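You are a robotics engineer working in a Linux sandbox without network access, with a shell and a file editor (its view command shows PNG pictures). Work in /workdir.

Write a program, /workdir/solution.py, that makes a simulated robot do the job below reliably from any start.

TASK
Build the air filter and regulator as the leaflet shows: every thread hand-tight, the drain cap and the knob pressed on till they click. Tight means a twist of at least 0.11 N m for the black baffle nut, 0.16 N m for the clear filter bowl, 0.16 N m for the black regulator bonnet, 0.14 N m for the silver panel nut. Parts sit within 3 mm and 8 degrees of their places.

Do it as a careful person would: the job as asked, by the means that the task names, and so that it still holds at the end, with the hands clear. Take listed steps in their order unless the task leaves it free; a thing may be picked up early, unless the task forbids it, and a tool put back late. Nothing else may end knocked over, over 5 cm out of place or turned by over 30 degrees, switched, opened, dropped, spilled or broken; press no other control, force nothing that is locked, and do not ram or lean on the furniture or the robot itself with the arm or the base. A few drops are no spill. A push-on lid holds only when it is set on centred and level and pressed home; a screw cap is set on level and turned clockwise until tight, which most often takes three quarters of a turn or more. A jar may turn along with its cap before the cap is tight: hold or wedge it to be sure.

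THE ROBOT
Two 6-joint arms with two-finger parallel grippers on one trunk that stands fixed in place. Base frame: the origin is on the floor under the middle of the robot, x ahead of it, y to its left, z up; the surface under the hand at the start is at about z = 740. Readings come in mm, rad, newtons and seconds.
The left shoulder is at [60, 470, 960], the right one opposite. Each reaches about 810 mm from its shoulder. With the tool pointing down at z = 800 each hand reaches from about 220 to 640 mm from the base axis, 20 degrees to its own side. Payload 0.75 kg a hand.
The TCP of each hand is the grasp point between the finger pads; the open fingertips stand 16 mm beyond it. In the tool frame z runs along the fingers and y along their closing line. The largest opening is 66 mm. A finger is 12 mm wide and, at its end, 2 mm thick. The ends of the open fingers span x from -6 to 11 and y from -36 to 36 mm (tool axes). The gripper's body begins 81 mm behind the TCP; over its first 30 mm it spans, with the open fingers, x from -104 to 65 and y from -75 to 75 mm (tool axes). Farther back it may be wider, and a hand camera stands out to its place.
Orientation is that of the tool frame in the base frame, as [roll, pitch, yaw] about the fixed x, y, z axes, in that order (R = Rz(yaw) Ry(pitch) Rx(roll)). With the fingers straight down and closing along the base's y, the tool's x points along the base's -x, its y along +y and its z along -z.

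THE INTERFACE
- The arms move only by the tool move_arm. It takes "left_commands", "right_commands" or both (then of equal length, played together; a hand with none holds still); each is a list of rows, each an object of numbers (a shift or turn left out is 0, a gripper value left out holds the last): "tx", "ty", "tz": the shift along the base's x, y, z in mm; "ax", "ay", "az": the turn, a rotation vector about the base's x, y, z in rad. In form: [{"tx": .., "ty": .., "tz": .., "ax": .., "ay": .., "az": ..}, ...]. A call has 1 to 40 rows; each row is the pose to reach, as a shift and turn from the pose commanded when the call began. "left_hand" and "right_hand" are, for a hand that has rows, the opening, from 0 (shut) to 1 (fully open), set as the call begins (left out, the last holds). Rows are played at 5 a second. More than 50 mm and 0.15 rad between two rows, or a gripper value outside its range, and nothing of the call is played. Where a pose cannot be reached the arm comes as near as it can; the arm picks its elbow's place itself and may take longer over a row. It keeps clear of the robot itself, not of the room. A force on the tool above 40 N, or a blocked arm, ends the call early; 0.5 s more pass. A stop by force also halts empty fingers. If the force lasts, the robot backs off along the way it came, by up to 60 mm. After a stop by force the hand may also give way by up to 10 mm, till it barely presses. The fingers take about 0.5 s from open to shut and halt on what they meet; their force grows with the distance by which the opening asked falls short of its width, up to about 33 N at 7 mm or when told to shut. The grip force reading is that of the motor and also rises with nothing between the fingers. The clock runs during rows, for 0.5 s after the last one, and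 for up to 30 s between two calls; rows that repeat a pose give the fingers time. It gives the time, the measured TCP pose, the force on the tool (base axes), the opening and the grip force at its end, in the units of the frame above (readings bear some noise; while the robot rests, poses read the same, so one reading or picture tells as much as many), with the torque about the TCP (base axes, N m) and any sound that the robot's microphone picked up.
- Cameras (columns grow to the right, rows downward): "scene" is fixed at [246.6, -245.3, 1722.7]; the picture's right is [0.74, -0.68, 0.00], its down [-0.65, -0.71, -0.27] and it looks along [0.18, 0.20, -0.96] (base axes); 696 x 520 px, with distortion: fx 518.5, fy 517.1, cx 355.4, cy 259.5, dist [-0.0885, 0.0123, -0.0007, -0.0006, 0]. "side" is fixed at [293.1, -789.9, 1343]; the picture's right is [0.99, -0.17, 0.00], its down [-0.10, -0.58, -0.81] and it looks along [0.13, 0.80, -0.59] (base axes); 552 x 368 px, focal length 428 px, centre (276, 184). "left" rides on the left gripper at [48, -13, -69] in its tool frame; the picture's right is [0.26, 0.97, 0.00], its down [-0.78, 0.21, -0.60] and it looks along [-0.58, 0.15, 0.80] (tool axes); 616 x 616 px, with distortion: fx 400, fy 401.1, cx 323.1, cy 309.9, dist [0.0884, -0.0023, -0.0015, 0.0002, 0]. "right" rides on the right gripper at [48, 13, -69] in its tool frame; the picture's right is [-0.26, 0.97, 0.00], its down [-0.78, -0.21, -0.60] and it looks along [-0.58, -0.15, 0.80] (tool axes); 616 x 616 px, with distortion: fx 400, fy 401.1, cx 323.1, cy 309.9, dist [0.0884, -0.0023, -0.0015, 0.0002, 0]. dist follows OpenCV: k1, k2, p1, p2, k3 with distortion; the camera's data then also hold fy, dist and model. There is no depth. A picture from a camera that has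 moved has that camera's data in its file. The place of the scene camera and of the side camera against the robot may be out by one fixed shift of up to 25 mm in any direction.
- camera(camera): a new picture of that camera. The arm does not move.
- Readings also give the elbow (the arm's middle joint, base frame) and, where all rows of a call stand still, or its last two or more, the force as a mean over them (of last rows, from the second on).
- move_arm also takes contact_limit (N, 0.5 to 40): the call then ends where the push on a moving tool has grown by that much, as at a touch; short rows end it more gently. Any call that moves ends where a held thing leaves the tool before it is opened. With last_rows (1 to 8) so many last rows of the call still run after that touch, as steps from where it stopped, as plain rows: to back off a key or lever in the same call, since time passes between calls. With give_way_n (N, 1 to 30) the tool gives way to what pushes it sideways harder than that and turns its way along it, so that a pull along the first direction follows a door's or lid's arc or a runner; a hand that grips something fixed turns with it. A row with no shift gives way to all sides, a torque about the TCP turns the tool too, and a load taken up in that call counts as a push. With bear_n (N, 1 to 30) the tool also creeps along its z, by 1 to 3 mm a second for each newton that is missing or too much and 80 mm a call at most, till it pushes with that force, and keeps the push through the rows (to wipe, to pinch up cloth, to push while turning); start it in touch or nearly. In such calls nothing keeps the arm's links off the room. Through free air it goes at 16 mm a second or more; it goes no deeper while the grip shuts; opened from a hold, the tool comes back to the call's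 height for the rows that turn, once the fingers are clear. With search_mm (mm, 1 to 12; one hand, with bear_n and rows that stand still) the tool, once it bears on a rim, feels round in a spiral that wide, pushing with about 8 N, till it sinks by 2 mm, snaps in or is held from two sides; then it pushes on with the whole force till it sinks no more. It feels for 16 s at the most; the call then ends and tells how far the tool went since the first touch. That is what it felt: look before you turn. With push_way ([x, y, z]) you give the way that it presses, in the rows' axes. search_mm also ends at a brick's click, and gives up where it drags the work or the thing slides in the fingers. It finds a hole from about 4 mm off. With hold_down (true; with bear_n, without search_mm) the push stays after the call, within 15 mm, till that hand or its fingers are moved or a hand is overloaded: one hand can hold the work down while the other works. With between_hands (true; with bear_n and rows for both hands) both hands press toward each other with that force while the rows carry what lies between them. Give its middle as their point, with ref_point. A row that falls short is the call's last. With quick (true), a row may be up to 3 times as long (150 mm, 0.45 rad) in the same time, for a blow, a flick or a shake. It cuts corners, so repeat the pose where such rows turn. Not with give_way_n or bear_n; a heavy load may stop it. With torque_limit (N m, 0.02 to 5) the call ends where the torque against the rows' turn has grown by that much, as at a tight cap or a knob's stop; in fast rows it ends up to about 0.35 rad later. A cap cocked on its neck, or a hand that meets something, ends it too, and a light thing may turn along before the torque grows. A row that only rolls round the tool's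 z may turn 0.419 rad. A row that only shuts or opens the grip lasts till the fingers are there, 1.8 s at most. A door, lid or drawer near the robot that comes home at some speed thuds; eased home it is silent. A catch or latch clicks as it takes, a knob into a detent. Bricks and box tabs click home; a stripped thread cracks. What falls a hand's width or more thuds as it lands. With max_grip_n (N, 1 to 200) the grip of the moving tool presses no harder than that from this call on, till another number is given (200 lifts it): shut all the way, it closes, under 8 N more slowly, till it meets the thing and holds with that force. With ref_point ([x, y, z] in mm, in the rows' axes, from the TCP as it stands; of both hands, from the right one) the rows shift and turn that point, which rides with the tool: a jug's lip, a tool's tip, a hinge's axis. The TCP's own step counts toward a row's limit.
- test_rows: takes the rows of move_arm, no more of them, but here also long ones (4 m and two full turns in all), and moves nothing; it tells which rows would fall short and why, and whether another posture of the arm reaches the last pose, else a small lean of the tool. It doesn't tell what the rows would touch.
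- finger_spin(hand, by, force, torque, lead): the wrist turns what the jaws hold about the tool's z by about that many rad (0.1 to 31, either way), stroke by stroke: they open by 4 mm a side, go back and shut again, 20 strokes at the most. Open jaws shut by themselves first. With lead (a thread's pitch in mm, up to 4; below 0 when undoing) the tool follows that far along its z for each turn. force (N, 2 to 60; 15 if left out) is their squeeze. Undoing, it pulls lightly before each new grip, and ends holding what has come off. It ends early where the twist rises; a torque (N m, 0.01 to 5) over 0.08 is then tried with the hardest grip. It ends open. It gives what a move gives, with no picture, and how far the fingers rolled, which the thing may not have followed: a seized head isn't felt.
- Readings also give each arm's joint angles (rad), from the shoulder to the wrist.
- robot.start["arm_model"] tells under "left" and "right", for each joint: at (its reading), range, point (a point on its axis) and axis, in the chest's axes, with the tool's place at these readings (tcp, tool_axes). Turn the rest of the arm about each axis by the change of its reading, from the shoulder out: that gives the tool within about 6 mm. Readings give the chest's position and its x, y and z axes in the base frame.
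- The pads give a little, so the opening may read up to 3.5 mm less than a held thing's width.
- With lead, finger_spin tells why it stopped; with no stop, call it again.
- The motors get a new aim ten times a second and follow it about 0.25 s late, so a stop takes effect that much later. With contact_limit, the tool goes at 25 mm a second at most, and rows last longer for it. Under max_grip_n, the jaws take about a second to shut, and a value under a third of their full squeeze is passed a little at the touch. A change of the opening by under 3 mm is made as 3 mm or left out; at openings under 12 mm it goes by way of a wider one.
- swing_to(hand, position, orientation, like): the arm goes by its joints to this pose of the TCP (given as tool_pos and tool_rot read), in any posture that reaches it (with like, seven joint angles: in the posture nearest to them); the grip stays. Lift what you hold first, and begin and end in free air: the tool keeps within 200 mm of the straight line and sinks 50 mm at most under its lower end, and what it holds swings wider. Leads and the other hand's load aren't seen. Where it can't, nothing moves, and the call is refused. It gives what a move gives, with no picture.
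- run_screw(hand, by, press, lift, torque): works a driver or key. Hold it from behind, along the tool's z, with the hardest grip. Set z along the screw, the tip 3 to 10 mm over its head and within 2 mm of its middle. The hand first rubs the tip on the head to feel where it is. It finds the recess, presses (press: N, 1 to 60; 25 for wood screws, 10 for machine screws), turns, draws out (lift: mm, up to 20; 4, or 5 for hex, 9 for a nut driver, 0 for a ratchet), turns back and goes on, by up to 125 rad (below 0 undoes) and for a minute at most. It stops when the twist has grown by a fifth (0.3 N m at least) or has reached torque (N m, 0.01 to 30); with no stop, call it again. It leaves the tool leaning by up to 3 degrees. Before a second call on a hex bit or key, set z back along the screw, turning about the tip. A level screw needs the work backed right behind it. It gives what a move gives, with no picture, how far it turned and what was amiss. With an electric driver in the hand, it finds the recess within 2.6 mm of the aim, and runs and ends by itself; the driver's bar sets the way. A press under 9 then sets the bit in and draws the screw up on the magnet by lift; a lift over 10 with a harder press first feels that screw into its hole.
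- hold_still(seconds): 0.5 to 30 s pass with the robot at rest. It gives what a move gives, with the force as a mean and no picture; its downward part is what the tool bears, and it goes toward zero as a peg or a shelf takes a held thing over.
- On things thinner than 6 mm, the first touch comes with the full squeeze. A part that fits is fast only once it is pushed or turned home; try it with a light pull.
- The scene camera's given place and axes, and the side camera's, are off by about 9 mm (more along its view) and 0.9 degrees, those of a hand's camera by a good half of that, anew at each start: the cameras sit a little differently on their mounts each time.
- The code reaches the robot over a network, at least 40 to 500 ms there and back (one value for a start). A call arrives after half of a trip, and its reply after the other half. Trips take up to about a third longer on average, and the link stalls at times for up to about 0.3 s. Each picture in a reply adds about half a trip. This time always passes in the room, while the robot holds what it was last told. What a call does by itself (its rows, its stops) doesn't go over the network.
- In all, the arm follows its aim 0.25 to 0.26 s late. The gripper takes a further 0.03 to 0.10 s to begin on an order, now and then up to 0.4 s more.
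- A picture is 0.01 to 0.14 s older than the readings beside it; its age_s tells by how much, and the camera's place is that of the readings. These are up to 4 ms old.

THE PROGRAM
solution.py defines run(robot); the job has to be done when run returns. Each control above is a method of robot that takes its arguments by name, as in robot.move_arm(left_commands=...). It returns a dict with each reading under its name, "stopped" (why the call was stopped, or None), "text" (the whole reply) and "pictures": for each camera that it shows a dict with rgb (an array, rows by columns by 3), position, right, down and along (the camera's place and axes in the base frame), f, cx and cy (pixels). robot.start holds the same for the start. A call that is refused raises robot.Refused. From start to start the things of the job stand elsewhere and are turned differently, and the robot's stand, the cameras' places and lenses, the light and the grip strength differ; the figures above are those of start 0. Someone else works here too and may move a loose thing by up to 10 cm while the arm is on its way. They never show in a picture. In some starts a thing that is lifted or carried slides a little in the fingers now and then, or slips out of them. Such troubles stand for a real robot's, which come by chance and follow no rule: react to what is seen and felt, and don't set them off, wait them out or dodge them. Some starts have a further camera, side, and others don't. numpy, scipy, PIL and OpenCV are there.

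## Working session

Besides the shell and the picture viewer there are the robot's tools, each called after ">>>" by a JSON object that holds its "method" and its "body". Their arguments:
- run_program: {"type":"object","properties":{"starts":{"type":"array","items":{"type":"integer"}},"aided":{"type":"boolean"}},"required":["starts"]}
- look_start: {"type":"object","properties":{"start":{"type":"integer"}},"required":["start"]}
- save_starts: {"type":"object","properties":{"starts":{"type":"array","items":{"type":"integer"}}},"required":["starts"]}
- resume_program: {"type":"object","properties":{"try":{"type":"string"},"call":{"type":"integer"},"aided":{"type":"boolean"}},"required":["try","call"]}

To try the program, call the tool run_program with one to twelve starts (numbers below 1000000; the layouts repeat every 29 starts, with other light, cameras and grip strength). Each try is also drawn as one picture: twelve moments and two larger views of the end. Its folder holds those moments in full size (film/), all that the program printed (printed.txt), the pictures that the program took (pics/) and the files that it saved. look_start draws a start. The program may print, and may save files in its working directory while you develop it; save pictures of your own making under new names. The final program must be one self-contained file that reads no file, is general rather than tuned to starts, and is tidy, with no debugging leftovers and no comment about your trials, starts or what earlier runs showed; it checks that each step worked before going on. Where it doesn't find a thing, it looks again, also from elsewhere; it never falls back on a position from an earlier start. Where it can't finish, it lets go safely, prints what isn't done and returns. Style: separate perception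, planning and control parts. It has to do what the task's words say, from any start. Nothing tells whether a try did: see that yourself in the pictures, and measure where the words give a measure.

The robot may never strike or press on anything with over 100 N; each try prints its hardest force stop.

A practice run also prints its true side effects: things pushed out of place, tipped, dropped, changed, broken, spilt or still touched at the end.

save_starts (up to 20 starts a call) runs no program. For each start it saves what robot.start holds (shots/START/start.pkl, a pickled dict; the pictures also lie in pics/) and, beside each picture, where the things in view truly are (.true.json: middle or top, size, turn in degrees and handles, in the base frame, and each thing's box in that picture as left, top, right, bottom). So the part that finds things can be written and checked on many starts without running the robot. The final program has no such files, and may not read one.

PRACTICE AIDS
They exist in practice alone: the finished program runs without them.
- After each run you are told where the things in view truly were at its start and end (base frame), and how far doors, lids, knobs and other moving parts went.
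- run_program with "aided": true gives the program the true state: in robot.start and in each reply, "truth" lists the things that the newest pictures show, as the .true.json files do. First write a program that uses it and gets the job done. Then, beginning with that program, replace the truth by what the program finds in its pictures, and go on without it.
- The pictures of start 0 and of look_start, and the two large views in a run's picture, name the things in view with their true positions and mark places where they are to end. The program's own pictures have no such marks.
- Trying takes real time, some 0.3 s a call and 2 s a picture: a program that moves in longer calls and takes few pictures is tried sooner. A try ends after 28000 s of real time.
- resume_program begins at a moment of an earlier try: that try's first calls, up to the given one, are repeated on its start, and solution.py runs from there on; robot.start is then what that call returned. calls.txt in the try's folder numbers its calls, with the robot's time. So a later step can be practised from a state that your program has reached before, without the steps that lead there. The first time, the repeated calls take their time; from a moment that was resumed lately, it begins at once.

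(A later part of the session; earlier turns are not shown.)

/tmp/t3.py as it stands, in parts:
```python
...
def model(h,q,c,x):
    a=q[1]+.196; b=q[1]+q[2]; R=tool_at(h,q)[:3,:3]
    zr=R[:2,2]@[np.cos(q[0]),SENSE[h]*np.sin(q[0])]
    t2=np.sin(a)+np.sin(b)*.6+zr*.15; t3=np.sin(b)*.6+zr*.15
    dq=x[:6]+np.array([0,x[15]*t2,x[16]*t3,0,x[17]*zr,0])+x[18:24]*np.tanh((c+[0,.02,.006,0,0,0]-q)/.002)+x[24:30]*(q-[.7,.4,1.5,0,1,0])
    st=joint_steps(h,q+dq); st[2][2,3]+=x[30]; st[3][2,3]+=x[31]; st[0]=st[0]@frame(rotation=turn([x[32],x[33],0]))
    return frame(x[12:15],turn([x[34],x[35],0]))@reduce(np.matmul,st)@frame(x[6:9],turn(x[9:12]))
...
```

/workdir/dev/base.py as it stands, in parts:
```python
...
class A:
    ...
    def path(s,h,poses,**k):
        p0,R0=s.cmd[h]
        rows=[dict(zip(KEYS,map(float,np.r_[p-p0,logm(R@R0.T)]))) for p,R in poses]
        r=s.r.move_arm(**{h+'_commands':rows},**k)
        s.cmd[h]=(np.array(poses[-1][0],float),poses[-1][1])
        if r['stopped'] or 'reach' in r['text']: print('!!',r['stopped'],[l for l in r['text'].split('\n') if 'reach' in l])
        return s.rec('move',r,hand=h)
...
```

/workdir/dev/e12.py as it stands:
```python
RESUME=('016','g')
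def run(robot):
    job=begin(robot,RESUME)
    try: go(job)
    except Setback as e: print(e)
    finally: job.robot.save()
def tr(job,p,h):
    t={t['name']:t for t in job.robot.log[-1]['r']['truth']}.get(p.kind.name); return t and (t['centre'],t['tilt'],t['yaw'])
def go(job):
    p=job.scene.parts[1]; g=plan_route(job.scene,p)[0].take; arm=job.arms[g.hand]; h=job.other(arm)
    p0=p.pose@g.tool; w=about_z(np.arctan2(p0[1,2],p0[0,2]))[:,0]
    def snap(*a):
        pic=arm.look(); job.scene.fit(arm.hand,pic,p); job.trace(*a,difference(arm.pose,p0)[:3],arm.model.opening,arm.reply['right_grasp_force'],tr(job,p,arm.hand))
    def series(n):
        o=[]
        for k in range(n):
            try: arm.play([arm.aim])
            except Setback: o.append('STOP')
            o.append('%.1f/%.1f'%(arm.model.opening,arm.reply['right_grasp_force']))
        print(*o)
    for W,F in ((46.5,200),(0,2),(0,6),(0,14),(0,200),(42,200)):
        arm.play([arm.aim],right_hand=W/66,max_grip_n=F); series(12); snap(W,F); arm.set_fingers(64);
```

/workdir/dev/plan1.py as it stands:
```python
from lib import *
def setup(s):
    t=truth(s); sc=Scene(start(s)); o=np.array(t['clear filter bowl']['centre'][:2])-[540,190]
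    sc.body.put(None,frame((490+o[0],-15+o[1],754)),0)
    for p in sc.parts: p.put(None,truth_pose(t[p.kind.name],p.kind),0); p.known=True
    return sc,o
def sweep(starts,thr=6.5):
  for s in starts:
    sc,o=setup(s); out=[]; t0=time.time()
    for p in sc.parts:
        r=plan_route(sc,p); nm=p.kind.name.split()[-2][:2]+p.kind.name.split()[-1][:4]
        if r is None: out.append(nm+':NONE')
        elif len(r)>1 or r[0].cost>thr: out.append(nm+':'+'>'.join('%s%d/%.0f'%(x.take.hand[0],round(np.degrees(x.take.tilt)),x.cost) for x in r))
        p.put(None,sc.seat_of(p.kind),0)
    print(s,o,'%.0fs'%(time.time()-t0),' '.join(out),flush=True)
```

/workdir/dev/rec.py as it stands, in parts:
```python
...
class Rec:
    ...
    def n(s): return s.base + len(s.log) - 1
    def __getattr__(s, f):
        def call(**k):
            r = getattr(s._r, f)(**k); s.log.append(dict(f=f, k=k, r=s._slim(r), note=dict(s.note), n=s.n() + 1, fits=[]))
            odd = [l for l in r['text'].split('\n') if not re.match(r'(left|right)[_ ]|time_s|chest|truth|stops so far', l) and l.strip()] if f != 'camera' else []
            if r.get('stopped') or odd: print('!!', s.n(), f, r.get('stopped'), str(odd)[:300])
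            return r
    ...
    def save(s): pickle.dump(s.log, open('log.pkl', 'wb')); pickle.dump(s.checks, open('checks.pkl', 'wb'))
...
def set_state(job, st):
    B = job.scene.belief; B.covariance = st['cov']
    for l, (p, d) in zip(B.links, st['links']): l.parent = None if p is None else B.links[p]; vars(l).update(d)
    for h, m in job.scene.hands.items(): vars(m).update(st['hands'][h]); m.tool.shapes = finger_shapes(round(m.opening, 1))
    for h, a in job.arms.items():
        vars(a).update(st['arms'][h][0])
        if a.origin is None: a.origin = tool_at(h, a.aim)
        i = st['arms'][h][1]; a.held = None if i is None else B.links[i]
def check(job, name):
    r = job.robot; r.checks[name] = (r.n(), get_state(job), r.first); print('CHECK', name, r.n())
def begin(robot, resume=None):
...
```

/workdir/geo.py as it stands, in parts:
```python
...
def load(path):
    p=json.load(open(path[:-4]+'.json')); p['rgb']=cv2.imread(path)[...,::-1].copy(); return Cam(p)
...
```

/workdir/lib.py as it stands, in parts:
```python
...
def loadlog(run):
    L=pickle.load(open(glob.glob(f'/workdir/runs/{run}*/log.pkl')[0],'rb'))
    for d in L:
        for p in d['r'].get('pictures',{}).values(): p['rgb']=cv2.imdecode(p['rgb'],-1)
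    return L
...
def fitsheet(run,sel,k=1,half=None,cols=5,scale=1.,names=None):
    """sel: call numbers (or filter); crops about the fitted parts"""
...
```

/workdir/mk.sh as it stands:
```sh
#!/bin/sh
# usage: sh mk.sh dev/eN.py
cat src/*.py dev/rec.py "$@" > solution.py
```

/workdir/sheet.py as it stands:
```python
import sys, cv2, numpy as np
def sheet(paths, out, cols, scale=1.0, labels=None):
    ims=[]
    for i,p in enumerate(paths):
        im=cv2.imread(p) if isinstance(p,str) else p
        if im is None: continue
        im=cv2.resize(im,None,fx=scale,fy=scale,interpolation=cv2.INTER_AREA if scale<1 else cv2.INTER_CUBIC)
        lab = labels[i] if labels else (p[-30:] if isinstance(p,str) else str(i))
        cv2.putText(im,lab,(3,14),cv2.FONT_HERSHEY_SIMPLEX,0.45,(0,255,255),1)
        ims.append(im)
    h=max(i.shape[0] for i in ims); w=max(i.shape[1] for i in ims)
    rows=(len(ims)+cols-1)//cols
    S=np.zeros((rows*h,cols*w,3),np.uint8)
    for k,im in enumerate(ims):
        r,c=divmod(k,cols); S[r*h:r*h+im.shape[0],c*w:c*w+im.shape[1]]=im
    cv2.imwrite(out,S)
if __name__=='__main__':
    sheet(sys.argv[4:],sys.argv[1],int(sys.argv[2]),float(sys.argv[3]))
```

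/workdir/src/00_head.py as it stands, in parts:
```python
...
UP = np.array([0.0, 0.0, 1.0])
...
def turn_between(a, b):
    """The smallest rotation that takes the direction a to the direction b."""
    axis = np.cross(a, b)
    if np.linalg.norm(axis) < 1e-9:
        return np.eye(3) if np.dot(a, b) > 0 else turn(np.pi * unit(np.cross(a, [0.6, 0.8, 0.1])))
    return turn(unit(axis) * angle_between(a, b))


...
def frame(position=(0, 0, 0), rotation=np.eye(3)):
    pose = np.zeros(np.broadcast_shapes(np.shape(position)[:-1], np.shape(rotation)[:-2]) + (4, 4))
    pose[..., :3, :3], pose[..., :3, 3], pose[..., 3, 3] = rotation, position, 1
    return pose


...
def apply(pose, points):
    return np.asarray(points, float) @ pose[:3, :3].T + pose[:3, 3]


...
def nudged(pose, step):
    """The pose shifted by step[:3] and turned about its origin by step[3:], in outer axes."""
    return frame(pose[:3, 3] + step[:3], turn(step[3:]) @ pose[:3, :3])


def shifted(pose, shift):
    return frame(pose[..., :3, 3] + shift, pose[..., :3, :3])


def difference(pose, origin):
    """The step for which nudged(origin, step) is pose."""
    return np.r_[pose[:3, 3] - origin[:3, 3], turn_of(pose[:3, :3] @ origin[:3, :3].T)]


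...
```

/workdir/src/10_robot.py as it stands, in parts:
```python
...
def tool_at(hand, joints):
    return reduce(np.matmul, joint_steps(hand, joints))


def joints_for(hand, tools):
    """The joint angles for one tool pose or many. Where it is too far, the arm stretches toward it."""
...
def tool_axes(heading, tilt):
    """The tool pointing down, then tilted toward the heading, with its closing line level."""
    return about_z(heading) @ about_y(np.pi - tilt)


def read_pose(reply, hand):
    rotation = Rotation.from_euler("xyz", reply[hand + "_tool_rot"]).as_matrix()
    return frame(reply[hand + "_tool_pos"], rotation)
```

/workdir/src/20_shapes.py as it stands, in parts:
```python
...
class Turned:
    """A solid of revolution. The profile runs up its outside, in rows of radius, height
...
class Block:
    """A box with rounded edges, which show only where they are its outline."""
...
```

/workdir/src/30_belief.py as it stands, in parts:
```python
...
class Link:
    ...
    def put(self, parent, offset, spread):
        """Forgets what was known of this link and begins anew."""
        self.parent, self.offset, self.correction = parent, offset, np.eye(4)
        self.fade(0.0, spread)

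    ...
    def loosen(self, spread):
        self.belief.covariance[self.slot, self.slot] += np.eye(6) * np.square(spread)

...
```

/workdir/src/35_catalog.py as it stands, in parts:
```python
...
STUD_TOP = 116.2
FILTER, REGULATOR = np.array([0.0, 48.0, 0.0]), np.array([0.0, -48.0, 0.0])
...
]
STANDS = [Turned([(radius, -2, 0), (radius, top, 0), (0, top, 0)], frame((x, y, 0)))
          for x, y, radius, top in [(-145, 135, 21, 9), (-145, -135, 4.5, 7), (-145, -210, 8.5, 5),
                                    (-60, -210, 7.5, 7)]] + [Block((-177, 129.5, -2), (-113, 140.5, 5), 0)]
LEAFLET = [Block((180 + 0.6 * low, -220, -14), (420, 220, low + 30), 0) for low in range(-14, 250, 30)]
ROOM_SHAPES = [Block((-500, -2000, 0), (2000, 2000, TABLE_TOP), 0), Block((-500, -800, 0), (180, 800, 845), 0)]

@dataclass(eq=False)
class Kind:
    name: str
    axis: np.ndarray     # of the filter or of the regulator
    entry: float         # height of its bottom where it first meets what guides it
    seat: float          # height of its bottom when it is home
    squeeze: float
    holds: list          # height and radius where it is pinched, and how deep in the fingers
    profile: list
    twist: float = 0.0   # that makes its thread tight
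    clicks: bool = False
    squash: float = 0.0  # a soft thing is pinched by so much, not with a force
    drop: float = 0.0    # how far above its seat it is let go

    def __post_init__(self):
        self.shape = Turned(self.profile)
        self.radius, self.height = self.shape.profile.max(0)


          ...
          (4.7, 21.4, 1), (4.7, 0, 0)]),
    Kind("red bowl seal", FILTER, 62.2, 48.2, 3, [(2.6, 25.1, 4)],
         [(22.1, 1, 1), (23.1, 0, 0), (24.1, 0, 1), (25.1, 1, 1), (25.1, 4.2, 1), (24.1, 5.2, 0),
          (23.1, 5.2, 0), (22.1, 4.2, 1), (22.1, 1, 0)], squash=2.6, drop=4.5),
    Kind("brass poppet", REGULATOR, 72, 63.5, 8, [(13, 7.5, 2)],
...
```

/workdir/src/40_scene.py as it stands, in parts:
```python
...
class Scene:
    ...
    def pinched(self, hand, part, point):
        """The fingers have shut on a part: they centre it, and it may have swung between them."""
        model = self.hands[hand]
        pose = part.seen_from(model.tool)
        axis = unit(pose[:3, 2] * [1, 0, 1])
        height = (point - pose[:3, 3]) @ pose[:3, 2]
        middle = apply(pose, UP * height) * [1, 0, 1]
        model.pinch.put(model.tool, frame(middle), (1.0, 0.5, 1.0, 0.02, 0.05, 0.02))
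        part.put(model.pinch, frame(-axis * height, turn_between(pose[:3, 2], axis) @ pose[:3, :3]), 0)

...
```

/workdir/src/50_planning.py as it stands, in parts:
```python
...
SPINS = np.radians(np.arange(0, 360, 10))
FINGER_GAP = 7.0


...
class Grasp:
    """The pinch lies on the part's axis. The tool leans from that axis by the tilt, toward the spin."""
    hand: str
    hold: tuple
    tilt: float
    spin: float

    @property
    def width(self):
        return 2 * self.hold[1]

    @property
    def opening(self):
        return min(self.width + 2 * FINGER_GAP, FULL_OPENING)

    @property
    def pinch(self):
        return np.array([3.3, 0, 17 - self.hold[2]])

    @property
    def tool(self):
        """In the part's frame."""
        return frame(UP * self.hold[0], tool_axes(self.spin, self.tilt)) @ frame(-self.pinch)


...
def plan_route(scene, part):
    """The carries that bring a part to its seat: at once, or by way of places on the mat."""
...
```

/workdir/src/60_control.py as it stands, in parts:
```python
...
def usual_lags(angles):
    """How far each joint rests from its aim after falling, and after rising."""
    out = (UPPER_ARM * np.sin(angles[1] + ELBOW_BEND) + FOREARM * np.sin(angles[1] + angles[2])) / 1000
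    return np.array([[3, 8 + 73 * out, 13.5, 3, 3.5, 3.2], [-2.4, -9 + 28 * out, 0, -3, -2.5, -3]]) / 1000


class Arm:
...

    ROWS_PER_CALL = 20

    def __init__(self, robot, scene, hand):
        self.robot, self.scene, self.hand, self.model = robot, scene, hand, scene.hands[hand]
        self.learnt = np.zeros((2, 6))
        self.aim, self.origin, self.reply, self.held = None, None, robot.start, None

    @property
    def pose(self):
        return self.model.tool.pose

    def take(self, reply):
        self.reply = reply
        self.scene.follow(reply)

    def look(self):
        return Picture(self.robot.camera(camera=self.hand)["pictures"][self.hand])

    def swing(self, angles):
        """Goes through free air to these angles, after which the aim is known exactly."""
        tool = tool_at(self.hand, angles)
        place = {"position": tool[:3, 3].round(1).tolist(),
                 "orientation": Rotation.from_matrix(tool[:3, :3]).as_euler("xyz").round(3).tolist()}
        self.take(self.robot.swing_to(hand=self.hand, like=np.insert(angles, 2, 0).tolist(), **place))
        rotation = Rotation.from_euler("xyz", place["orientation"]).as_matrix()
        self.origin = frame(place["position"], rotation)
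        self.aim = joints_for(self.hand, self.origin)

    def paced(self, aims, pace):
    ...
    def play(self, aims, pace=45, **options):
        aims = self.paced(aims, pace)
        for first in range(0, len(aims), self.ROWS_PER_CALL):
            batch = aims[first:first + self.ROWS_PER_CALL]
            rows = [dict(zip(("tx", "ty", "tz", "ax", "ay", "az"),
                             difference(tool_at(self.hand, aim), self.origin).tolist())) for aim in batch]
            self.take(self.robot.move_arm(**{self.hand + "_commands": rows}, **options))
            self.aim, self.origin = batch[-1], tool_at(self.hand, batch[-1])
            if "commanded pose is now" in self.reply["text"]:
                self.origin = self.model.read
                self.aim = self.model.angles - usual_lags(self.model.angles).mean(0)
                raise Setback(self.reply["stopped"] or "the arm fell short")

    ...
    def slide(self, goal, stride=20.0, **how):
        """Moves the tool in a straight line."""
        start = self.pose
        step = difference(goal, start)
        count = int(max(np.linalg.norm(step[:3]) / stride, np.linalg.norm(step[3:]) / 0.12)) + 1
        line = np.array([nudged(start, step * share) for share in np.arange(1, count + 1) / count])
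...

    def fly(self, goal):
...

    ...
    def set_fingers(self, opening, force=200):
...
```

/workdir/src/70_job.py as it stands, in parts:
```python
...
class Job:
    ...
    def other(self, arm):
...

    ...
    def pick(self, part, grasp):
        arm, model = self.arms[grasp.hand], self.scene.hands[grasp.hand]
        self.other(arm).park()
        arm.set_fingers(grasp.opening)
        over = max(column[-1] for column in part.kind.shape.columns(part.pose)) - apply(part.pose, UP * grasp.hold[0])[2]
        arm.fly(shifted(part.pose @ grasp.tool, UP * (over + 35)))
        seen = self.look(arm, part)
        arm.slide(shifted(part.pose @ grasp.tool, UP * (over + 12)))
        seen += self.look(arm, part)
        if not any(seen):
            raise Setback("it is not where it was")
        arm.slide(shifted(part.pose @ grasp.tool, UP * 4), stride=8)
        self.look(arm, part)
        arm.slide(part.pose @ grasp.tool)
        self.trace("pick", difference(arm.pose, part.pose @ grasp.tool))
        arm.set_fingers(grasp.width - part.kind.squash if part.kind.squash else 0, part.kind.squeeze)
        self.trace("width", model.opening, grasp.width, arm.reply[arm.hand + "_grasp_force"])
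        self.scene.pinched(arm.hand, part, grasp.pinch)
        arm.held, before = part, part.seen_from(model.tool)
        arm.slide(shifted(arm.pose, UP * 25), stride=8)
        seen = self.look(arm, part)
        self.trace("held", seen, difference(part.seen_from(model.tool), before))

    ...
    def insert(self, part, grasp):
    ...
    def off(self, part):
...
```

>>> {"method": "resume_program", "body": {"try": "016_start0", "call": 66, "aided": true}}

```text
start 0: the program ran to its end; ended at 103 s after 1 calls; force stops 0; side effects: fr seal is still touched; picture: runs/021_start0/film.png
truly, at the start (base frame, mm): red bowl seal middle [345.0, 70.0, 761.0], turned -90.0 degrees; white swirl vane middle [345.0, 150.0, 758.0], turned -90.0 degrees; bronze filter element middle [345.0, 225.0, 768.0], turned -90.0 degrees; black bowl guard middle [465.0, 225.0, 782.0], turned -90.0 degrees; small valve spring middle [379.0, -295.0, 763.0], turned -123.0 degrees; brass poppet middle [414.0, -179.0, 767.0], turned 104.0 degrees; white valve seat middle [345.0, -350.0, 763.0], turned -90.0 degrees; black diaphragm middle [285.0, -377.0, 755.0], turned -58.0 degrees; green main spring middle [308.0, -112.0, 768.0], turned 42.0 degrees; steel spring button middle [562.0, -354.0, 759.0], turned 127.0 degrees; black baffle nut middle [423.0, 87.0, 759.0], turned -124.0 degrees; clear filter bowl middle [540.0, 140.0, 800.0], turned -90.0 degrees; orange drain cap middle [430.0, 145.0, 759.0], turned -90.0 degrees; black regulator bonnet middle [499.0, -386.0, 778.0], turned -69.0 degrees; silver panel nut middle [631.0, -289.0, 745.0], turned -159.0 degrees; blue adjusting knob middle [587.0, -120.0, 767.0], turned -140.0 degrees
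truly, at the end (base frame, mm): red bowl seal middle [345.0, 71.0, 762.0], turned -89.0 degrees; white swirl vane middle [345.0, 150.0, 758.0], turned -90.0 degrees; bronze filter element middle [345.0, 225.0, 768.0], turned -90.0 degrees; black bowl guard middle [465.0, 225.0, 782.0], turned -90.0 degrees; small valve spring middle [490.0, -113.0, 815.0], turned -118.0 degrees; brass poppet middle [414.0, -179.0, 767.0], turned 104.0 degrees; white valve seat middle [345.0, -350.0, 763.0], turned -90.0 degrees; black diaphragm middle [285.0, -377.0, 755.0], turned -58.0 degrees; green main spring middle [308.0, -112.0, 768.0], turned 42.0 degrees; steel spring button middle [562.0, -354.0, 759.0], turned 127.0 degrees; black baffle nut middle [423.0, 87.0, 759.0], turned -124.0 degrees; clear filter bowl middle [540.0, 140.0, 800.0], turned -90.0 degrees; orange drain cap middle [430.0, 145.0, 759.0], turned -90.0 degrees; black regulator bonnet middle [504.0, -385.0, 778.0], turned 14.0 degrees; silver panel nut middle [631.0, -289.0, 745.0], turned -159.0 degrees; blue adjusting knob middle [587.0, -120.0, 767.0], turned -140.0 degrees
resumed [np.float64(0.2), np.float64(0.1)]
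!! 67 move_arm stopped in row 1 (right hand): the held thing left the tool; the commanded pose is now the measured one ['stopped in row 1 (right hand): the held thing left the tool; the commanded pose is now the measured one']
stopped in row 1 (right hand): the held thing left the tool; the commanded pose is now the measured one
```

```bash
cd /workdir && python3 - <<'E'
s=open('dev/e12.py').read()
s=s.replace('''        arm.play([arm.aim],right_hand=W/66,max_grip_n=F); series(12); snap(W,F); arm.set_fingers(64); 
''','''        series(12,right_hand=W/66,max_grip_n=F); snap(W,F); arm.set_fingers(64); arm.slide(p0); arm.slide(p0)
''').replace("def series(n):","def series(n,**kw):").replace("try: arm.play([arm.aim])","try: arm.play([arm.aim],**(kw if k==0 else {}))")
open('dev/e12.py','w').write(s)
s=open('dev/rec.py').read()
s=s.replace("print('!!', s.n(), f, r.get('stopped'), str(odd)[:300])","print('!!', s.n(), f, (' | '.join(odd) or r.get('stopped')).replace('; the commanded pose is now the measured one', ' [reset]')[:300])")
open('dev/rec.py','w').write(s)
E
sh mk.sh dev/e12.py
```

```text
(no output)
```

>>> {"method": "resume_program", "body": {"try": "016_start0", "call": 66, "aided": true}}

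```text
start 0: the program ran to its end; ended at 190 s after 96 calls; force stops 0; side effects: none; picture: runs/022_start0/film.png
truly, at the start (base frame, mm): red bowl seal middle [345.0, 70.0, 761.0], turned -90.0 degrees; white swirl vane middle [345.0, 150.0, 758.0], turned -90.0 degrees; bronze filter element middle [345.0, 225.0, 768.0], turned -90.0 degrees; black bowl guard middle [465.0, 225.0, 782.0], turned -90.0 degrees; small valve spring middle [379.0, -295.0, 763.0], turned -123.0 degrees; brass poppet middle [414.0, -179.0, 767.0], turned 104.0 degrees; white valve seat middle [345.0, -350.0, 763.0], turned -90.0 degrees; black diaphragm middle [285.0, -377.0, 755.0], turned -58.0 degrees; green main spring middle [308.0, -112.0, 768.0], turned 42.0 degrees; steel spring button middle [562.0, -354.0, 759.0], turned 127.0 degrees; black baffle nut middle [423.0, 87.0, 759.0], turned -124.0 degrees; clear filter bowl middle [540.0, 140.0, 800.0], turned -90.0 degrees; orange drain cap middle [430.0, 145.0, 759.0], turned -90.0 degrees; black regulator bonnet middle [499.0, -386.0, 778.0], turned -69.0 degrees; silver panel nut middle [631.0, -289.0, 745.0], turned -159.0 degrees; blue adjusting knob middle [587.0, -120.0, 767.0], turned -140.0 degrees
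truly, at the end (base frame, mm): red bowl seal middle [330.0, 89.0, 760.0], turned -119.0 degrees; white swirl vane middle [345.0, 150.0, 758.0], turned -90.0 degrees; bronze filter element middle [345.0, 225.0, 768.0], turned -90.0 degrees; black bowl guard middle [465.0, 225.0, 782.0], turned -90.0 degrees; small valve spring middle [490.0, -113.0, 815.0], turned -118.0 degrees; brass poppet middle [414.0, -179.0, 767.0], turned 104.0 degrees; white valve seat middle [345.0, -350.0, 763.0], turned -90.0 degrees; black diaphragm middle [285.0, -377.0, 755.0], turned -58.0 degrees; green main spring middle [308.0, -112.0, 768.0], turned 41.0 degrees; steel spring button middle [562.0, -354.0, 759.0], turned 126.0 degrees; black baffle nut middle [423.0, 87.0, 759.0], turned -124.0 degrees; clear filter bowl middle [540.0, 140.0, 800.0], turned -90.0 degrees; orange drain cap middle [430.0, 145.0, 759.0], turned -90.0 degrees; black regulator bonnet middle [504.0, -385.0, 778.0], turned 14.0 degrees; silver panel nut middle [631.0, -289.0, 745.0], turned -159.0 degrees; blue adjusting knob middle [587.0, -120.0, 767.0], turned -140.0 degrees
resumed [np.float64(0.2), np.float64(0.1)]
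!! 67 move_arm stopped in row 1 (right hand): the held thing left the tool [reset]
!! 68 move_arm stopped in row 1 (right hand): the held thing left the tool [reset]
STOP 48.8/9.8 STOP 48.6/9.6 49.3/11.5 49.3/11.3 49.3/11.4 49.3/11.1 49.3/11.6 49.3/11.8 49.3/11.9 49.3/11.4 49.3/11.6 49.3/11.0
  79 46.5 200 [1.1 3.3 3.7] 49.3 11.0 ([346.0, 73.0, 763.0], 5, -89.0)
49.3/3.5 49.3/3.4 49.3/3.1 49.3/3.6 49.3/3.2 49.3/2.8 49.3/2.7 49.3/3.9 49.3/4.0 49.3/3.4 49.3/3.2 49.3/3.7
  95 0 2 [2.  0.7 2.5] 49.3 3.7 ([347.0, 70.0, 762.0], 4, -94.0)
0.0/14.7 0.0/14.1 0.0/14.5 0.0/14.9 0.0/14.3 0.0/14.4 0.0/14.3 0.0/14.1 0.0/14.7 0.0/14.0 0.0/14.3 0.0/14.5
  111 0 6 [ 0.8  4.6 13.3] 0.0 14.5 ([347.0, 70.0, 761.0], 0, -94.0)
0.0/0.2 0.0/0.0 0.0/0.1 0.0/0.0 0.0/0.0 0.0/0.2 0.0/0.0 0.0/0.0 0.0/0.0 0.0/0.0 0.0/0.0 0.0/0.0
  127 0 14 [1.2 0.3 8.8] 0.0 0.0 ([347.0, 70.0, 761.0], 0, -94.0)
1.4/32.9 1.2/33.1 1.2/33.2 1.2/33.2 1.2/33.2 1.2/33.3 1.2/32.8 1.2/33.0 1.2/33.2 1.2/33.5 1.2/32.6 1.2/33.0
  143 0 200 [2.2 2.6 8.1] 1.2 33.0 ([330.0, 88.0, 765.0], 2, -118.0)
42.3/0.1 42.3/0.0 42.3/0.1 42.3/0.1 42.3/0.1 42.3/0.0 42.3/0.2 42.3/0.0 42.3/0.2 42.3/0.0 42.3/0.0 42.3/0.2
  159 42 200 [-0.7  3.   6.6] 42.3 0.2 ([330.0, 89.0, 760.0], 14, -119.0)
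```

```bash
cd /workdir && python3 - <<'E'
from lib import *
def trace(run,h,origin,n0=0,n1=999):
  L=loadlog(run)
  for d in L[1:]:
    if d['f']!='move_arm' or h+'_commands' not in d['k']: continue
    row=np.array(list(d['k'][h+'_commands'][-1].values())); cmd=nudged(origin,row); rd=read_pose(d['r'],h); q=joints_for(h,rd)
    if n0<=d['n']<=n1 and (np.abs(row).max()>1e-6 or d['r']['stopped']): print(d['n'],len(d['k'][h+'_commands']),'row',row[:3].round(1),'read',rd[:3,3],'lag',((q-joints_for(h,cmd))*1000).round(0),'STOP' if d['r']['stopped'] else '')
    origin=rd if d['r']['stopped'] else cmd
ck=pickle.load(open('runs/016_start0/checks.pkl','rb'))['g'][1]['arms']['right'][0]
print(ck['origin'][:3,3], ck['learnt']*1000); L=loadlog('022'); print(L[0]['r']['right_tool_pos']); print(usual_lags(ck['aim'])*1000)
trace('022','right',ck['origin'])
E
```

```text
[352.23  76.81 802.34] [[-0.66  1.84 -2.84 -1.37  3.69 -0.44]
 [-1.64 -0.07  3.05  2.01 -0.55 -3.28]]
[349.8, 65.8, 770.4]
[[ 3.   47.99 13.5   3.    3.5   3.2 ]
 [-2.4   6.34  0.   -3.   -2.5  -3.  ]]
67 1 row [0. 0. 0.] read [349.6  66.3 770.6] lag [-3. 49.  5. -3.  3.  0.] STOP
68 1 row [ 3.3  6.3 19. ] read [350.6  69.  773.9] lag [ 1. 27. -4. -0.  3.  2.] STOP
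69 1 row [ 3.3  6.2 19.1] read [350.4  69.2 773.8] lag [ 0. 28.  5.  3.  2. -3.] 
81 3 row [-0.6 -4.3 -4.6] read [349.7  67.7 771.7] lag [ 3. 26.  4. -3. -7. 10.] 
82 4 row [ -0.9  -2.2 -11. ] read [349.7  66.5 771.3] lag [ 1.  5.  8.  4. -3. -5.] 
97 3 row [-3.5  1.5 -1.9] read [350.7  69.3 773.8] lag [-4.  6. -8.  4.  6. -5.] 
98 4 row [ 2.4  4.2 25.4] read [350.5  70.5 782.1] lag [-3. 35. -9.  4.  2.  2.] 
113 4 row [  0.1  -7.4 -27. ] read [350.9  70.7 782.5] lag [  3. -11.  -6.   2.   5.  -1.] 
114 4 row [-0.5 -2.5 -2.4] read [350.7  69.1 781.3] lag [  2. -15.  -2.   7.  -4.  -1.] 
129 4 row [-3.   2.8 -1. ] read [349.   67.4 777.3] lag [ -3. -11.  -3.   7.  11.  -3.] 
130 3 row [ 3.4 -2.1 -1.4] read [350.6  69.  778.4] lag [  3. -14.  -4.   1.   3.   1.] 
145 3 row [-4.6 -0.2 -2.1] read [350.3  68.5 777.9] lag [ -5. -17.  -0.   6.  -8.  -4.] 
146 3 row [1.8 2.8 2.6] read [349.7  67.8 777.2] lag [ -4. -15.   2.   8.   7.  -9.] 
161 3 row [ 2.1 -3.8 -4.7] read [349.8  68.4 775.1] lag [  4. -15.  -5.   1.   4.   4.] 
162 3 row [-0.6 -1.9 -1.6] read [349.5  66.6 774.4] lag [  3. -16.  -5.   2.   5.   3.] 
```

```bash
cd /workdir && python3 - <<'E'
def sub(p,*pairs):
    s=open(p).read()
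    for a,b in pairs:
        assert a in s,(p,a); s=s.replace(a,b)
    open(p,'w').write(s)
open('dev/ed.py','w').write('''def sub(p,*pairs):
    p='/workdir/'+p; s=open(p).read()
    for a,b in pairs:
        assert a in s,(p,a); s=s.replace(a,b)
    open(p,'w').write(s)
''')
sub('src/60_control.py',
 ('self.aim, self.origin, self.reply, self.held = None, None, robot.start, None','self.aim, self.reply, self.held = None, robot.start, None'),
 ('''        self.origin = frame(place["position"], rotation)
        self.aim = joints_for(self.hand, self.origin)
''','''        self.aim = joints_for(self.hand, frame(place["position"], rotation))
'''),
 ('batch = aims[first:first + self.ROWS_PER_CALL]','batch, origin = aims[first:first + self.ROWS_PER_CALL], tool_at(self.hand, self.aim)'),
 ('self.origin).tolist()','origin).tolist()'),
 ('self.aim, self.origin = batch[-1], tool_at(self.hand, batch[-1])','self.aim = batch[-1]'),
 ('                self.origin = self.model.read\n',''))
sub('dev/rec.py',('        if a.origin is None: a.origin = tool_at(h, a.aim)\n',''))
sub('src/35_catalog.py',
 ('''    squash: float = 0.0  # a soft thing is pinched by so much, not with a force\n''',''),
 ('62.2, 48.2, 3, [(2.6, 25.1, 4)]','62.2, 48.2, 10, [Hold(4.2, 3, 0, 23.5), Hold(4.2, 3, 0, -23.5)]'),
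 ('squash=2.6, drop=4.5','drop=13'),
 ('(-145, 135, 21, 9)','(-145, 135, 20.4, 6)'),
 ('''@dataclass(eq=False)
class Kind:''','''@dataclass
class Hold:
    """Where a part is pinched."""
    height: float
    width: float
    depth: float         # behind the fingertips
    aside: float = 0.0   # from the part's axis, for a ring that is taken by its wall


@dataclass(eq=False)
class Kind:'''),
 ('    holds: list          # height and radius where it is pinched, and how deep in the fingers\n','    holds: list\n'))
import re
s=open('src/35_catalog.py').read()
def conv(m):
    return m.group(1)+'['+', '.join('Hold(%g, %g, %g)'%(h,2*r,d) for h,r,d in eval(m.group(2)))+'],'
s=re.sub(r'(Kind\("[^\n]*?)(\[\([^\n]*\)\]),(?=\n)',conv,s); open('src/35_catalog.py','w').write(s)
sub('src/50_planning.py',
 ('    hold: tuple\n','    hold: Hold\n'),
 ('''    @property
    def width(self):
        return 2 * self.hold[1]

''',''),('min(self.width + 2 * FINGER_GAP','min(self.hold.width + 2 * FINGER_GAP'),
 ('np.array([3.3, 0, 17 - self.hold[2]])','np.array([3.3, self.hold.aside, 17 - self.hold.depth])'),
 ('UP * self.hold[0]','UP * self.hold.height'))
sub('src/40_scene.py',('''        part.put(model.pinch, frame(-axis * height, turn_between(pose[:3, 2], axis) @ pose[:3, :3]), 0)''',
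 '''        part.put(model.pinch, frame(point * [0, 1, 0] - axis * height,
                                    turn_between(pose[:3, 2], axis) @ pose[:3, :3]), 0)'''))
sub('src/70_job.py',('grasp.width - part.kind.squash if part.kind.squash else 0','0'),('grasp.hold[0]','grasp.hold.height'),('grasp.width','grasp.hold.width'))
E
grep -n "Kind(" src/35_catalog.py; python3 - <<'E'
import sys; sys.path.insert(0,'/workdir'); exec(open('/workdir/dev/plan1.py').read())
for s in range(8):
    sc,o=setup(s); r=plan_route(sc,sc.parts[1]); print(s,o,r and [(t.take.hand,t.take.hold.aside,np.degrees([t.take.tilt,t.take.spin,t.leave.spin]),round(t.cost,1)) for t in r])
E
```

```text
60:    Kind("small valve spring", REGULATOR, 62.2, 50, 8, [Hold(18, 12.3, 2)],
63:    Kind("red bowl seal", FILTER, 62.2, 48.2, 10, [Hold(4.2, 3, 0, 23.5), Hold(4.2, 3, 0, -23.5)],
66:    Kind("brass poppet", REGULATOR, 72, 63.5, 8, [Hold(13, 15, 2)],
69:    Kind("white swirl vane", FILTER, 116.2, 62.2, 8, [Hold(6.5, 33, 2)],
72:    Kind("white valve seat", REGULATOR, 93.5, 62.2, 8, [Hold(12, 28.2, 3)],
74:    Kind("bronze filter element", FILTER, 116.2, 74.2, 8, [Hold(17, 26, 4)],
77:    Kind("black diaphragm", REGULATOR, 93.5, 85.2, 8, [Hold(8.5, 13.8, 1.5)],
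80:    Kind("black baffle nut", FILTER, 116.2, 106.2, 15, [Hold(8.5, 22.1, 2)],
83:    Kind("green main spring", REGULATOR, 100, 89, 8, [Hold(20, 21.6, 4)],
86:    Kind("steel spring button", REGULATOR, 121, 115, 8, [Hold(11, 22.1, 1.5)],
89:    Kind("black regulator bonnet", REGULATOR, 130, 48.2, 25, [Hold(40, 51.2, 8), Hold(76, 30.4, 6)],
93:    Kind("clear filter bowl", FILTER, 121, 53, 15, [Hold(58, 50.2, 6)],
96:    Kind("silver panel nut", REGULATOR, 137.2, 101, 15, [Hold(5.5, 46.4, 1)],
99:    Kind("black bowl guard", FILTER, 135, 48.2, 10, [Hold(54, 56.8, 3)],
101:    Kind("blue adjusting knob", REGULATOR, 137.2, 115, 15, [Hold(17, 42.4, 4)],
103:    Kind("orange drain cap", FILTER, 149, 139, 15, [Hold(8, 17.4, 2)],
0 [  0. -50.] [('right', -23.5, array([10., 90., 80.]), np.float64(5.3))]
1 [ 0. 50.] [('left', -23.5, array([  5., 320.,   0.]), np.float64(3.5))]
2 [ 0. 50.] [('left', -23.5, array([  5., 320.,   0.]), np.float64(3.5))]
3 [   0. -100.] [('right', -23.5, array([10., 60., 70.]), np.float64(3.7))]
4 [-50.   0.] [('left', 23.5, array([  5., 300., 270.]), np.float64(3.5))]
5 [50.  0.] [('left', -23.5, array([ 35., 270., 320.]), np.float64(6.1))]
6 [50. 50.] [('left', 23.5, array([ 10., 320., 290.]), np.float64(4.4))]
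7 [0. 0.] [('left', 23.5, array([ 10., 310., 280.]), np.float64(4.3))]
```

```bash
cd /workdir && python3 - <<'E'
exec(open('dev/ed.py').read())
sub('src/35_catalog.py',('''STANDS = [Turned([(radius, -2, 0), (radius, top, 0), (0, top, 0)], frame((x, y, 0)))
          for x, y, radius, top in [(-145, 135, 20.4, 6), (-145, -135, 4.5, 7), (-145, -210, 8.5, 5),
                                    (-60, -210, 7.5, 7)]] + [Block((-177, 129.5, -2), (-113, 140.5, 5), 0)]''',
'''STANDS = [Turned([(radius, -2, 0), (radius, top, 0), (0, top, 0)], frame((x, y, 0)))
          for x, y, radius, top in [(-145, 135, 20.4, 6), (-145, -135, 4.5, 7), (-145, -210, 8.5, 5),
                                    (-60, -210, 7.5, 7), (*FILTER[:2], 6, STUD_TOP)]]
STANDS += [Block((-177, 129.5, -2), (-113, 140.5, 4), 0)]'''))
sub('src/50_planning.py',('self.hold.width + 2 * FINGER_GAP','self.hold.width + (10 if self.hold.aside else 14)'),('FINGER_GAP = 7.0\n',''))
import sys; sys.path.insert(0,'/workdir'); exec(open('/workdir/dev/plan1.py').read())
for s in range(8):
    sc,o=setup(s); r=plan_route(sc,sc.parts[1]); print(s,o,r and [(t.take.hand,t.take.hold.aside,np.degrees([t.take.tilt,t.take.spin,t.leave.spin]),round(t.cost,1)) for t in r])
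E
```

```text
0 [  0. -50.] [('left', -23.5, array([  0., 310.,   0.]), np.float64(2.1)), ('left', -23.5, array([ 45., 270., 290.]), np.float64(5.8))]
1 [ 0. 50.] [('left', -23.5, array([  0., 320., 310.]), np.float64(2.1)), ('right', -23.5, array([45., 20., 70.]), np.float64(5.7))]
2 [ 0. 50.] [('left', 23.5, array([  0., 310., 310.]), np.float64(2.1)), ('right', -23.5, array([45., 30., 70.]), np.float64(5.7))]
3 [   0. -100.] [('right', 23.5, array([ 0.,  0., 50.]), np.float64(2.1)), ('left', 23.5, array([ 45., 270., 320.]), np.float64(5.7))]
4 [-50.   0.] [('left', 23.5, array([  0., 300., 300.]), np.float64(2.1)), ('right', -23.5, array([45., 10., 30.]), np.float64(5.8))]
5 [50.  0.] [('left', 23.5, array([  0., 310., 260.]), np.float64(2.1)), ('right', -23.5, array([45., 20., 40.]), np.float64(5.7))]
6 [50. 50.] [('left', -23.5, array([  0., 320., 320.]), np.float64(2.1)), ('left', 23.5, array([ 45.,  30., 350.]), np.float64(5.9))]
7 [0. 0.] [('left', -23.5, array([  0., 310., 320.]), np.float64(2.1)), ('right', -23.5, array([45.,  0., 30.]), np.float64(5.8))]
```

```bash
cd /workdir && python3 - <<'E'
exec(open('dev/ed.py').read())
sub('src/35_catalog.py',('Hold(4.2, 3, 0, 23.5), Hold(4.2, 3, 0, -23.5)','Hold(3.5, 3, 1, 23.5), Hold(3.5, 3, 1, -23.5)'),('(-145, 135, 20.4, 6)','(-145, 135, 20.4, 5)'),('drop=13','drop=14'))
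sub('src/50_planning.py',('np.array([3.3, self.hold.aside,','np.array([6.2 if self.hold.aside else 3.3, self.hold.aside,'))
import sys; sys.path.insert(0,'/workdir'); exec(open('/workdir/dev/plan1.py').read())
for s in range(8):
    sc,o=setup(s); r=plan_route(sc,sc.parts[1]); print(s,o,r and [(t.take.hand,t.take.hold.aside,np.degrees([t.take.tilt,t.take.spin,t.leave.spin]),round(t.cost,1)) for t in r])
E
```

```text
0 [  0. -50.] [('right', 23.5, array([ 50., 110.,  90.]), np.float64(5.7))]
1 [ 0. 50.] [('right', 23.5, array([50., 40., 30.]), np.float64(5.6))]
2 [ 0. 50.] [('right', 23.5, array([50., 40., 30.]), np.float64(5.6))]
3 [   0. -100.] [('left', -23.5, array([ 50., 230., 290.]), np.float64(5.6))]
4 [-50.   0.] [('right', 23.5, array([ 50., 110.,  90.]), np.float64(5.7))]
5 [50.  0.] [('right', -23.5, array([50., 40., 30.]), np.float64(5.6))]
6 [50. 50.] [('left', 23.5, array([50., 60., 10.]), np.float64(5.8))]
7 [0. 0.] [('right', -23.5, array([50., 30., 20.]), np.float64(5.6))]
```

```bash
cd /workdir && cat > dev/e13.py <<'E'
RESUME=('013',1)
def run(robot):
    job=begin(robot,RESUME)
    try: go(job)
    except Setback as e: print(e)
    finally: job.robot.save()
def go(job):
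    p=job.scene.parts[1]; t=plan_route(job.scene,p)[0]; print(t.take,t.leave)
    job.pick(p,t.take); check(job,'held'); job.insert(p,t.leave); check(job,2)
E
sh mk.sh dev/e13.py
```

```text
(no output)
```

>>> {"method": "resume_program", "body": {"try": "013_start0", "call": 50, "aided": true}}

```text
start 0: the program ran to its end; ended at 121 s after 33 calls; force stops 0; side effects: none; picture: runs/023_start0/film.png
truly, at the start (base frame, mm): red bowl seal middle [345.0, 70.0, 761.0], turned -90.0 degrees; white swirl vane middle [345.0, 150.0, 758.0], turned -90.0 degrees; bronze filter element middle [345.0, 225.0, 768.0], turned -90.0 degrees; black bowl guard middle [465.0, 225.0, 782.0], turned -90.0 degrees; small valve spring middle [379.0, -295.0, 763.0], turned -123.0 degrees; brass poppet middle [414.0, -179.0, 767.0], turned 104.0 degrees; white valve seat middle [345.0, -350.0, 763.0], turned -90.0 degrees; black diaphragm middle [285.0, -377.0, 755.0], turned -58.0 degrees; green main spring middle [308.0, -112.0, 768.0], turned 42.0 degrees; steel spring button middle [562.0, -354.0, 759.0], turned 127.0 degrees; black baffle nut middle [423.0, 87.0, 759.0], turned -124.0 degrees; clear filter bowl middle [540.0, 140.0, 800.0], turned -90.0 degrees; orange drain cap middle [430.0, 145.0, 759.0], turned -90.0 degrees; black regulator bonnet middle [499.0, -386.0, 778.0], turned -69.0 degrees; silver panel nut middle [631.0, -289.0, 745.0], turned -159.0 degrees; blue adjusting knob middle [587.0, -120.0, 767.0], turned -140.0 degrees
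truly, at the end (base frame, mm): red bowl seal middle [489.0, -18.0, 816.0], turned -108.0 degrees; white swirl vane middle [345.0, 150.0, 758.0], turned -90.0 degrees; bronze filter element middle [345.0, 225.0, 768.0], turned -90.0 degrees; black bowl guard middle [465.0, 225.0, 782.0], turned -90.0 degrees; small valve spring middle [490.0, -113.0, 815.0], turned -118.0 degrees; brass poppet middle [414.0, -179.0, 767.0], turned 104.0 degrees; white valve seat middle [345.0, -350.0, 763.0], turned -90.0 degrees; black diaphragm middle [285.0, -377.0, 755.0], turned -58.0 degrees; green main spring middle [308.0, -112.0, 768.0], turned 42.0 degrees; steel spring button middle [562.0, -354.0, 759.0], turned 127.0 degrees; black baffle nut middle [423.0, 87.0, 759.0], turned -124.0 degrees; clear filter bowl middle [540.0, 140.0, 800.0], turned -90.0 degrees; orange drain cap middle [430.0, 145.0, 759.0], turned -90.0 degrees; black regulator bonnet middle [504.0, -385.0, 778.0], turned 14.0 degrees; silver panel nut middle [631.0, -289.0, 745.0], turned -159.0 degrees; blue adjusting knob middle [587.0, -120.0, 767.0], turned -140.0 degrees
resumed [np.float64(0.2), np.float64(0.4)]
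Grasp(hand='right', hold=Hold(height=3.5, width=3, depth=1, aside=23.5), tilt=np.float64(0.8726646259971648), spin=np.float64(1.9198621771937625)) Grasp(hand='right', hold=Hold(height=3.5, width=3, depth=1, aside=23.5), tilt=np.float64(0.8726646259971648), spin=np.float64(1.5707963267948966))
  61 pick [ 0.2  0.3  1.9  0.2 -0.   0. ]
  62 width 2.2 3 11.7
  64 held [True] [-1.3  0.4 -1.4 -2.6  1.9  3. ]
CHECK held 64
  73 at 9 [True, True] [-0.   0.1 69.2  0.2  0.4]
  76 at 3 [True, False] [-0.2  0.4 62.8 -0.1  0.1]
  77 down 62.2 [-1.1 -0.4 61.2  0.2 -0.1] [-5.1, -2.5, 4.2]
  79 end [-1.3 -0.5 61.1  0.3 -0.1]
  83 left [True, True] [-1.2 -0.6 59.6 -1.  -1.2]
CHECK 2 83
```

```bash
cd /workdir && python3 - <<'E'
from lib import *
fitsheet('023',[60,64,68,70,72,73,78,79,82,83],k=2,half=150,cols=4,scale=.6)
E
```

```text
(no output)
```

View /workdir/v/a.png

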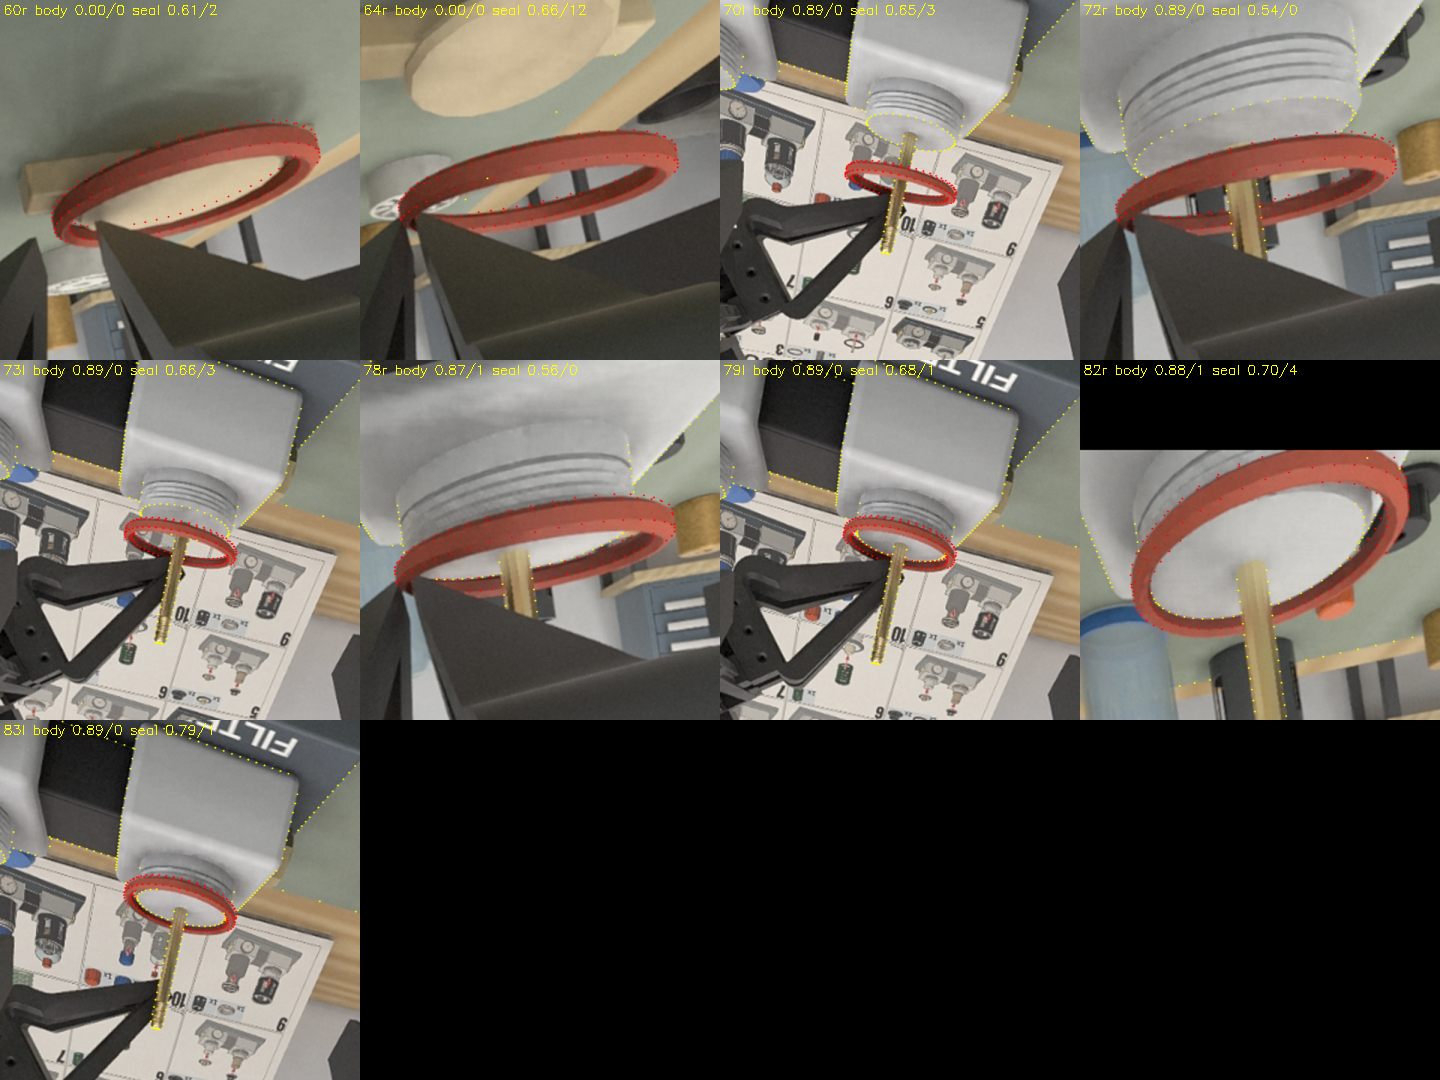

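```bash
cd /workdir && cat > dev/e14.py <<'E'
RESUME=('023',2)
def run(robot):
    job=begin(robot,RESUME)
    try: go(job)
    except Setback as e: print(e)
    finally: job.robot.save()
def go(job):
    sc=job.scene; p=sc.parts[1]; arm=job.arms['right']; h=job.other(arm)
    def at(z): return frame(apply(sc.body.pose,FILTER+UP*z),tool_axes(np.radians(48),np.radians(25)))@frame((-7.0,0,-17))
    arm.slide(shifted(arm.pose,UP*50)); arm.set_fingers(45.5); arm.fly(at(80)); job.look(arm,p); job.look(h,p)
    arm.slide(at(69)); job.look(arm,p); job.trace(arm.model.opening,difference(arm.pose,at(69)))
    for z in (65,62,59,56,53,50,47):
        arm.slide(at(z),stride=2,free=False); p.loosen((1,1,3,.05,.05,0)); s=job.look(arm,p)+job.look(h,p)
        job.trace(z,difference(arm.pose,at(z))[:3],arm.reply['right_ft_force'],s,job.off(p))
    arm.slide(at(80)); p.loosen((1,1,1,.02,.02,0)); job.trace(job.look(arm,p)+job.look(h,p),job.off(p)); check(job,2)
E
sh mk.sh dev/e14.py
```

```text
(no output)
```

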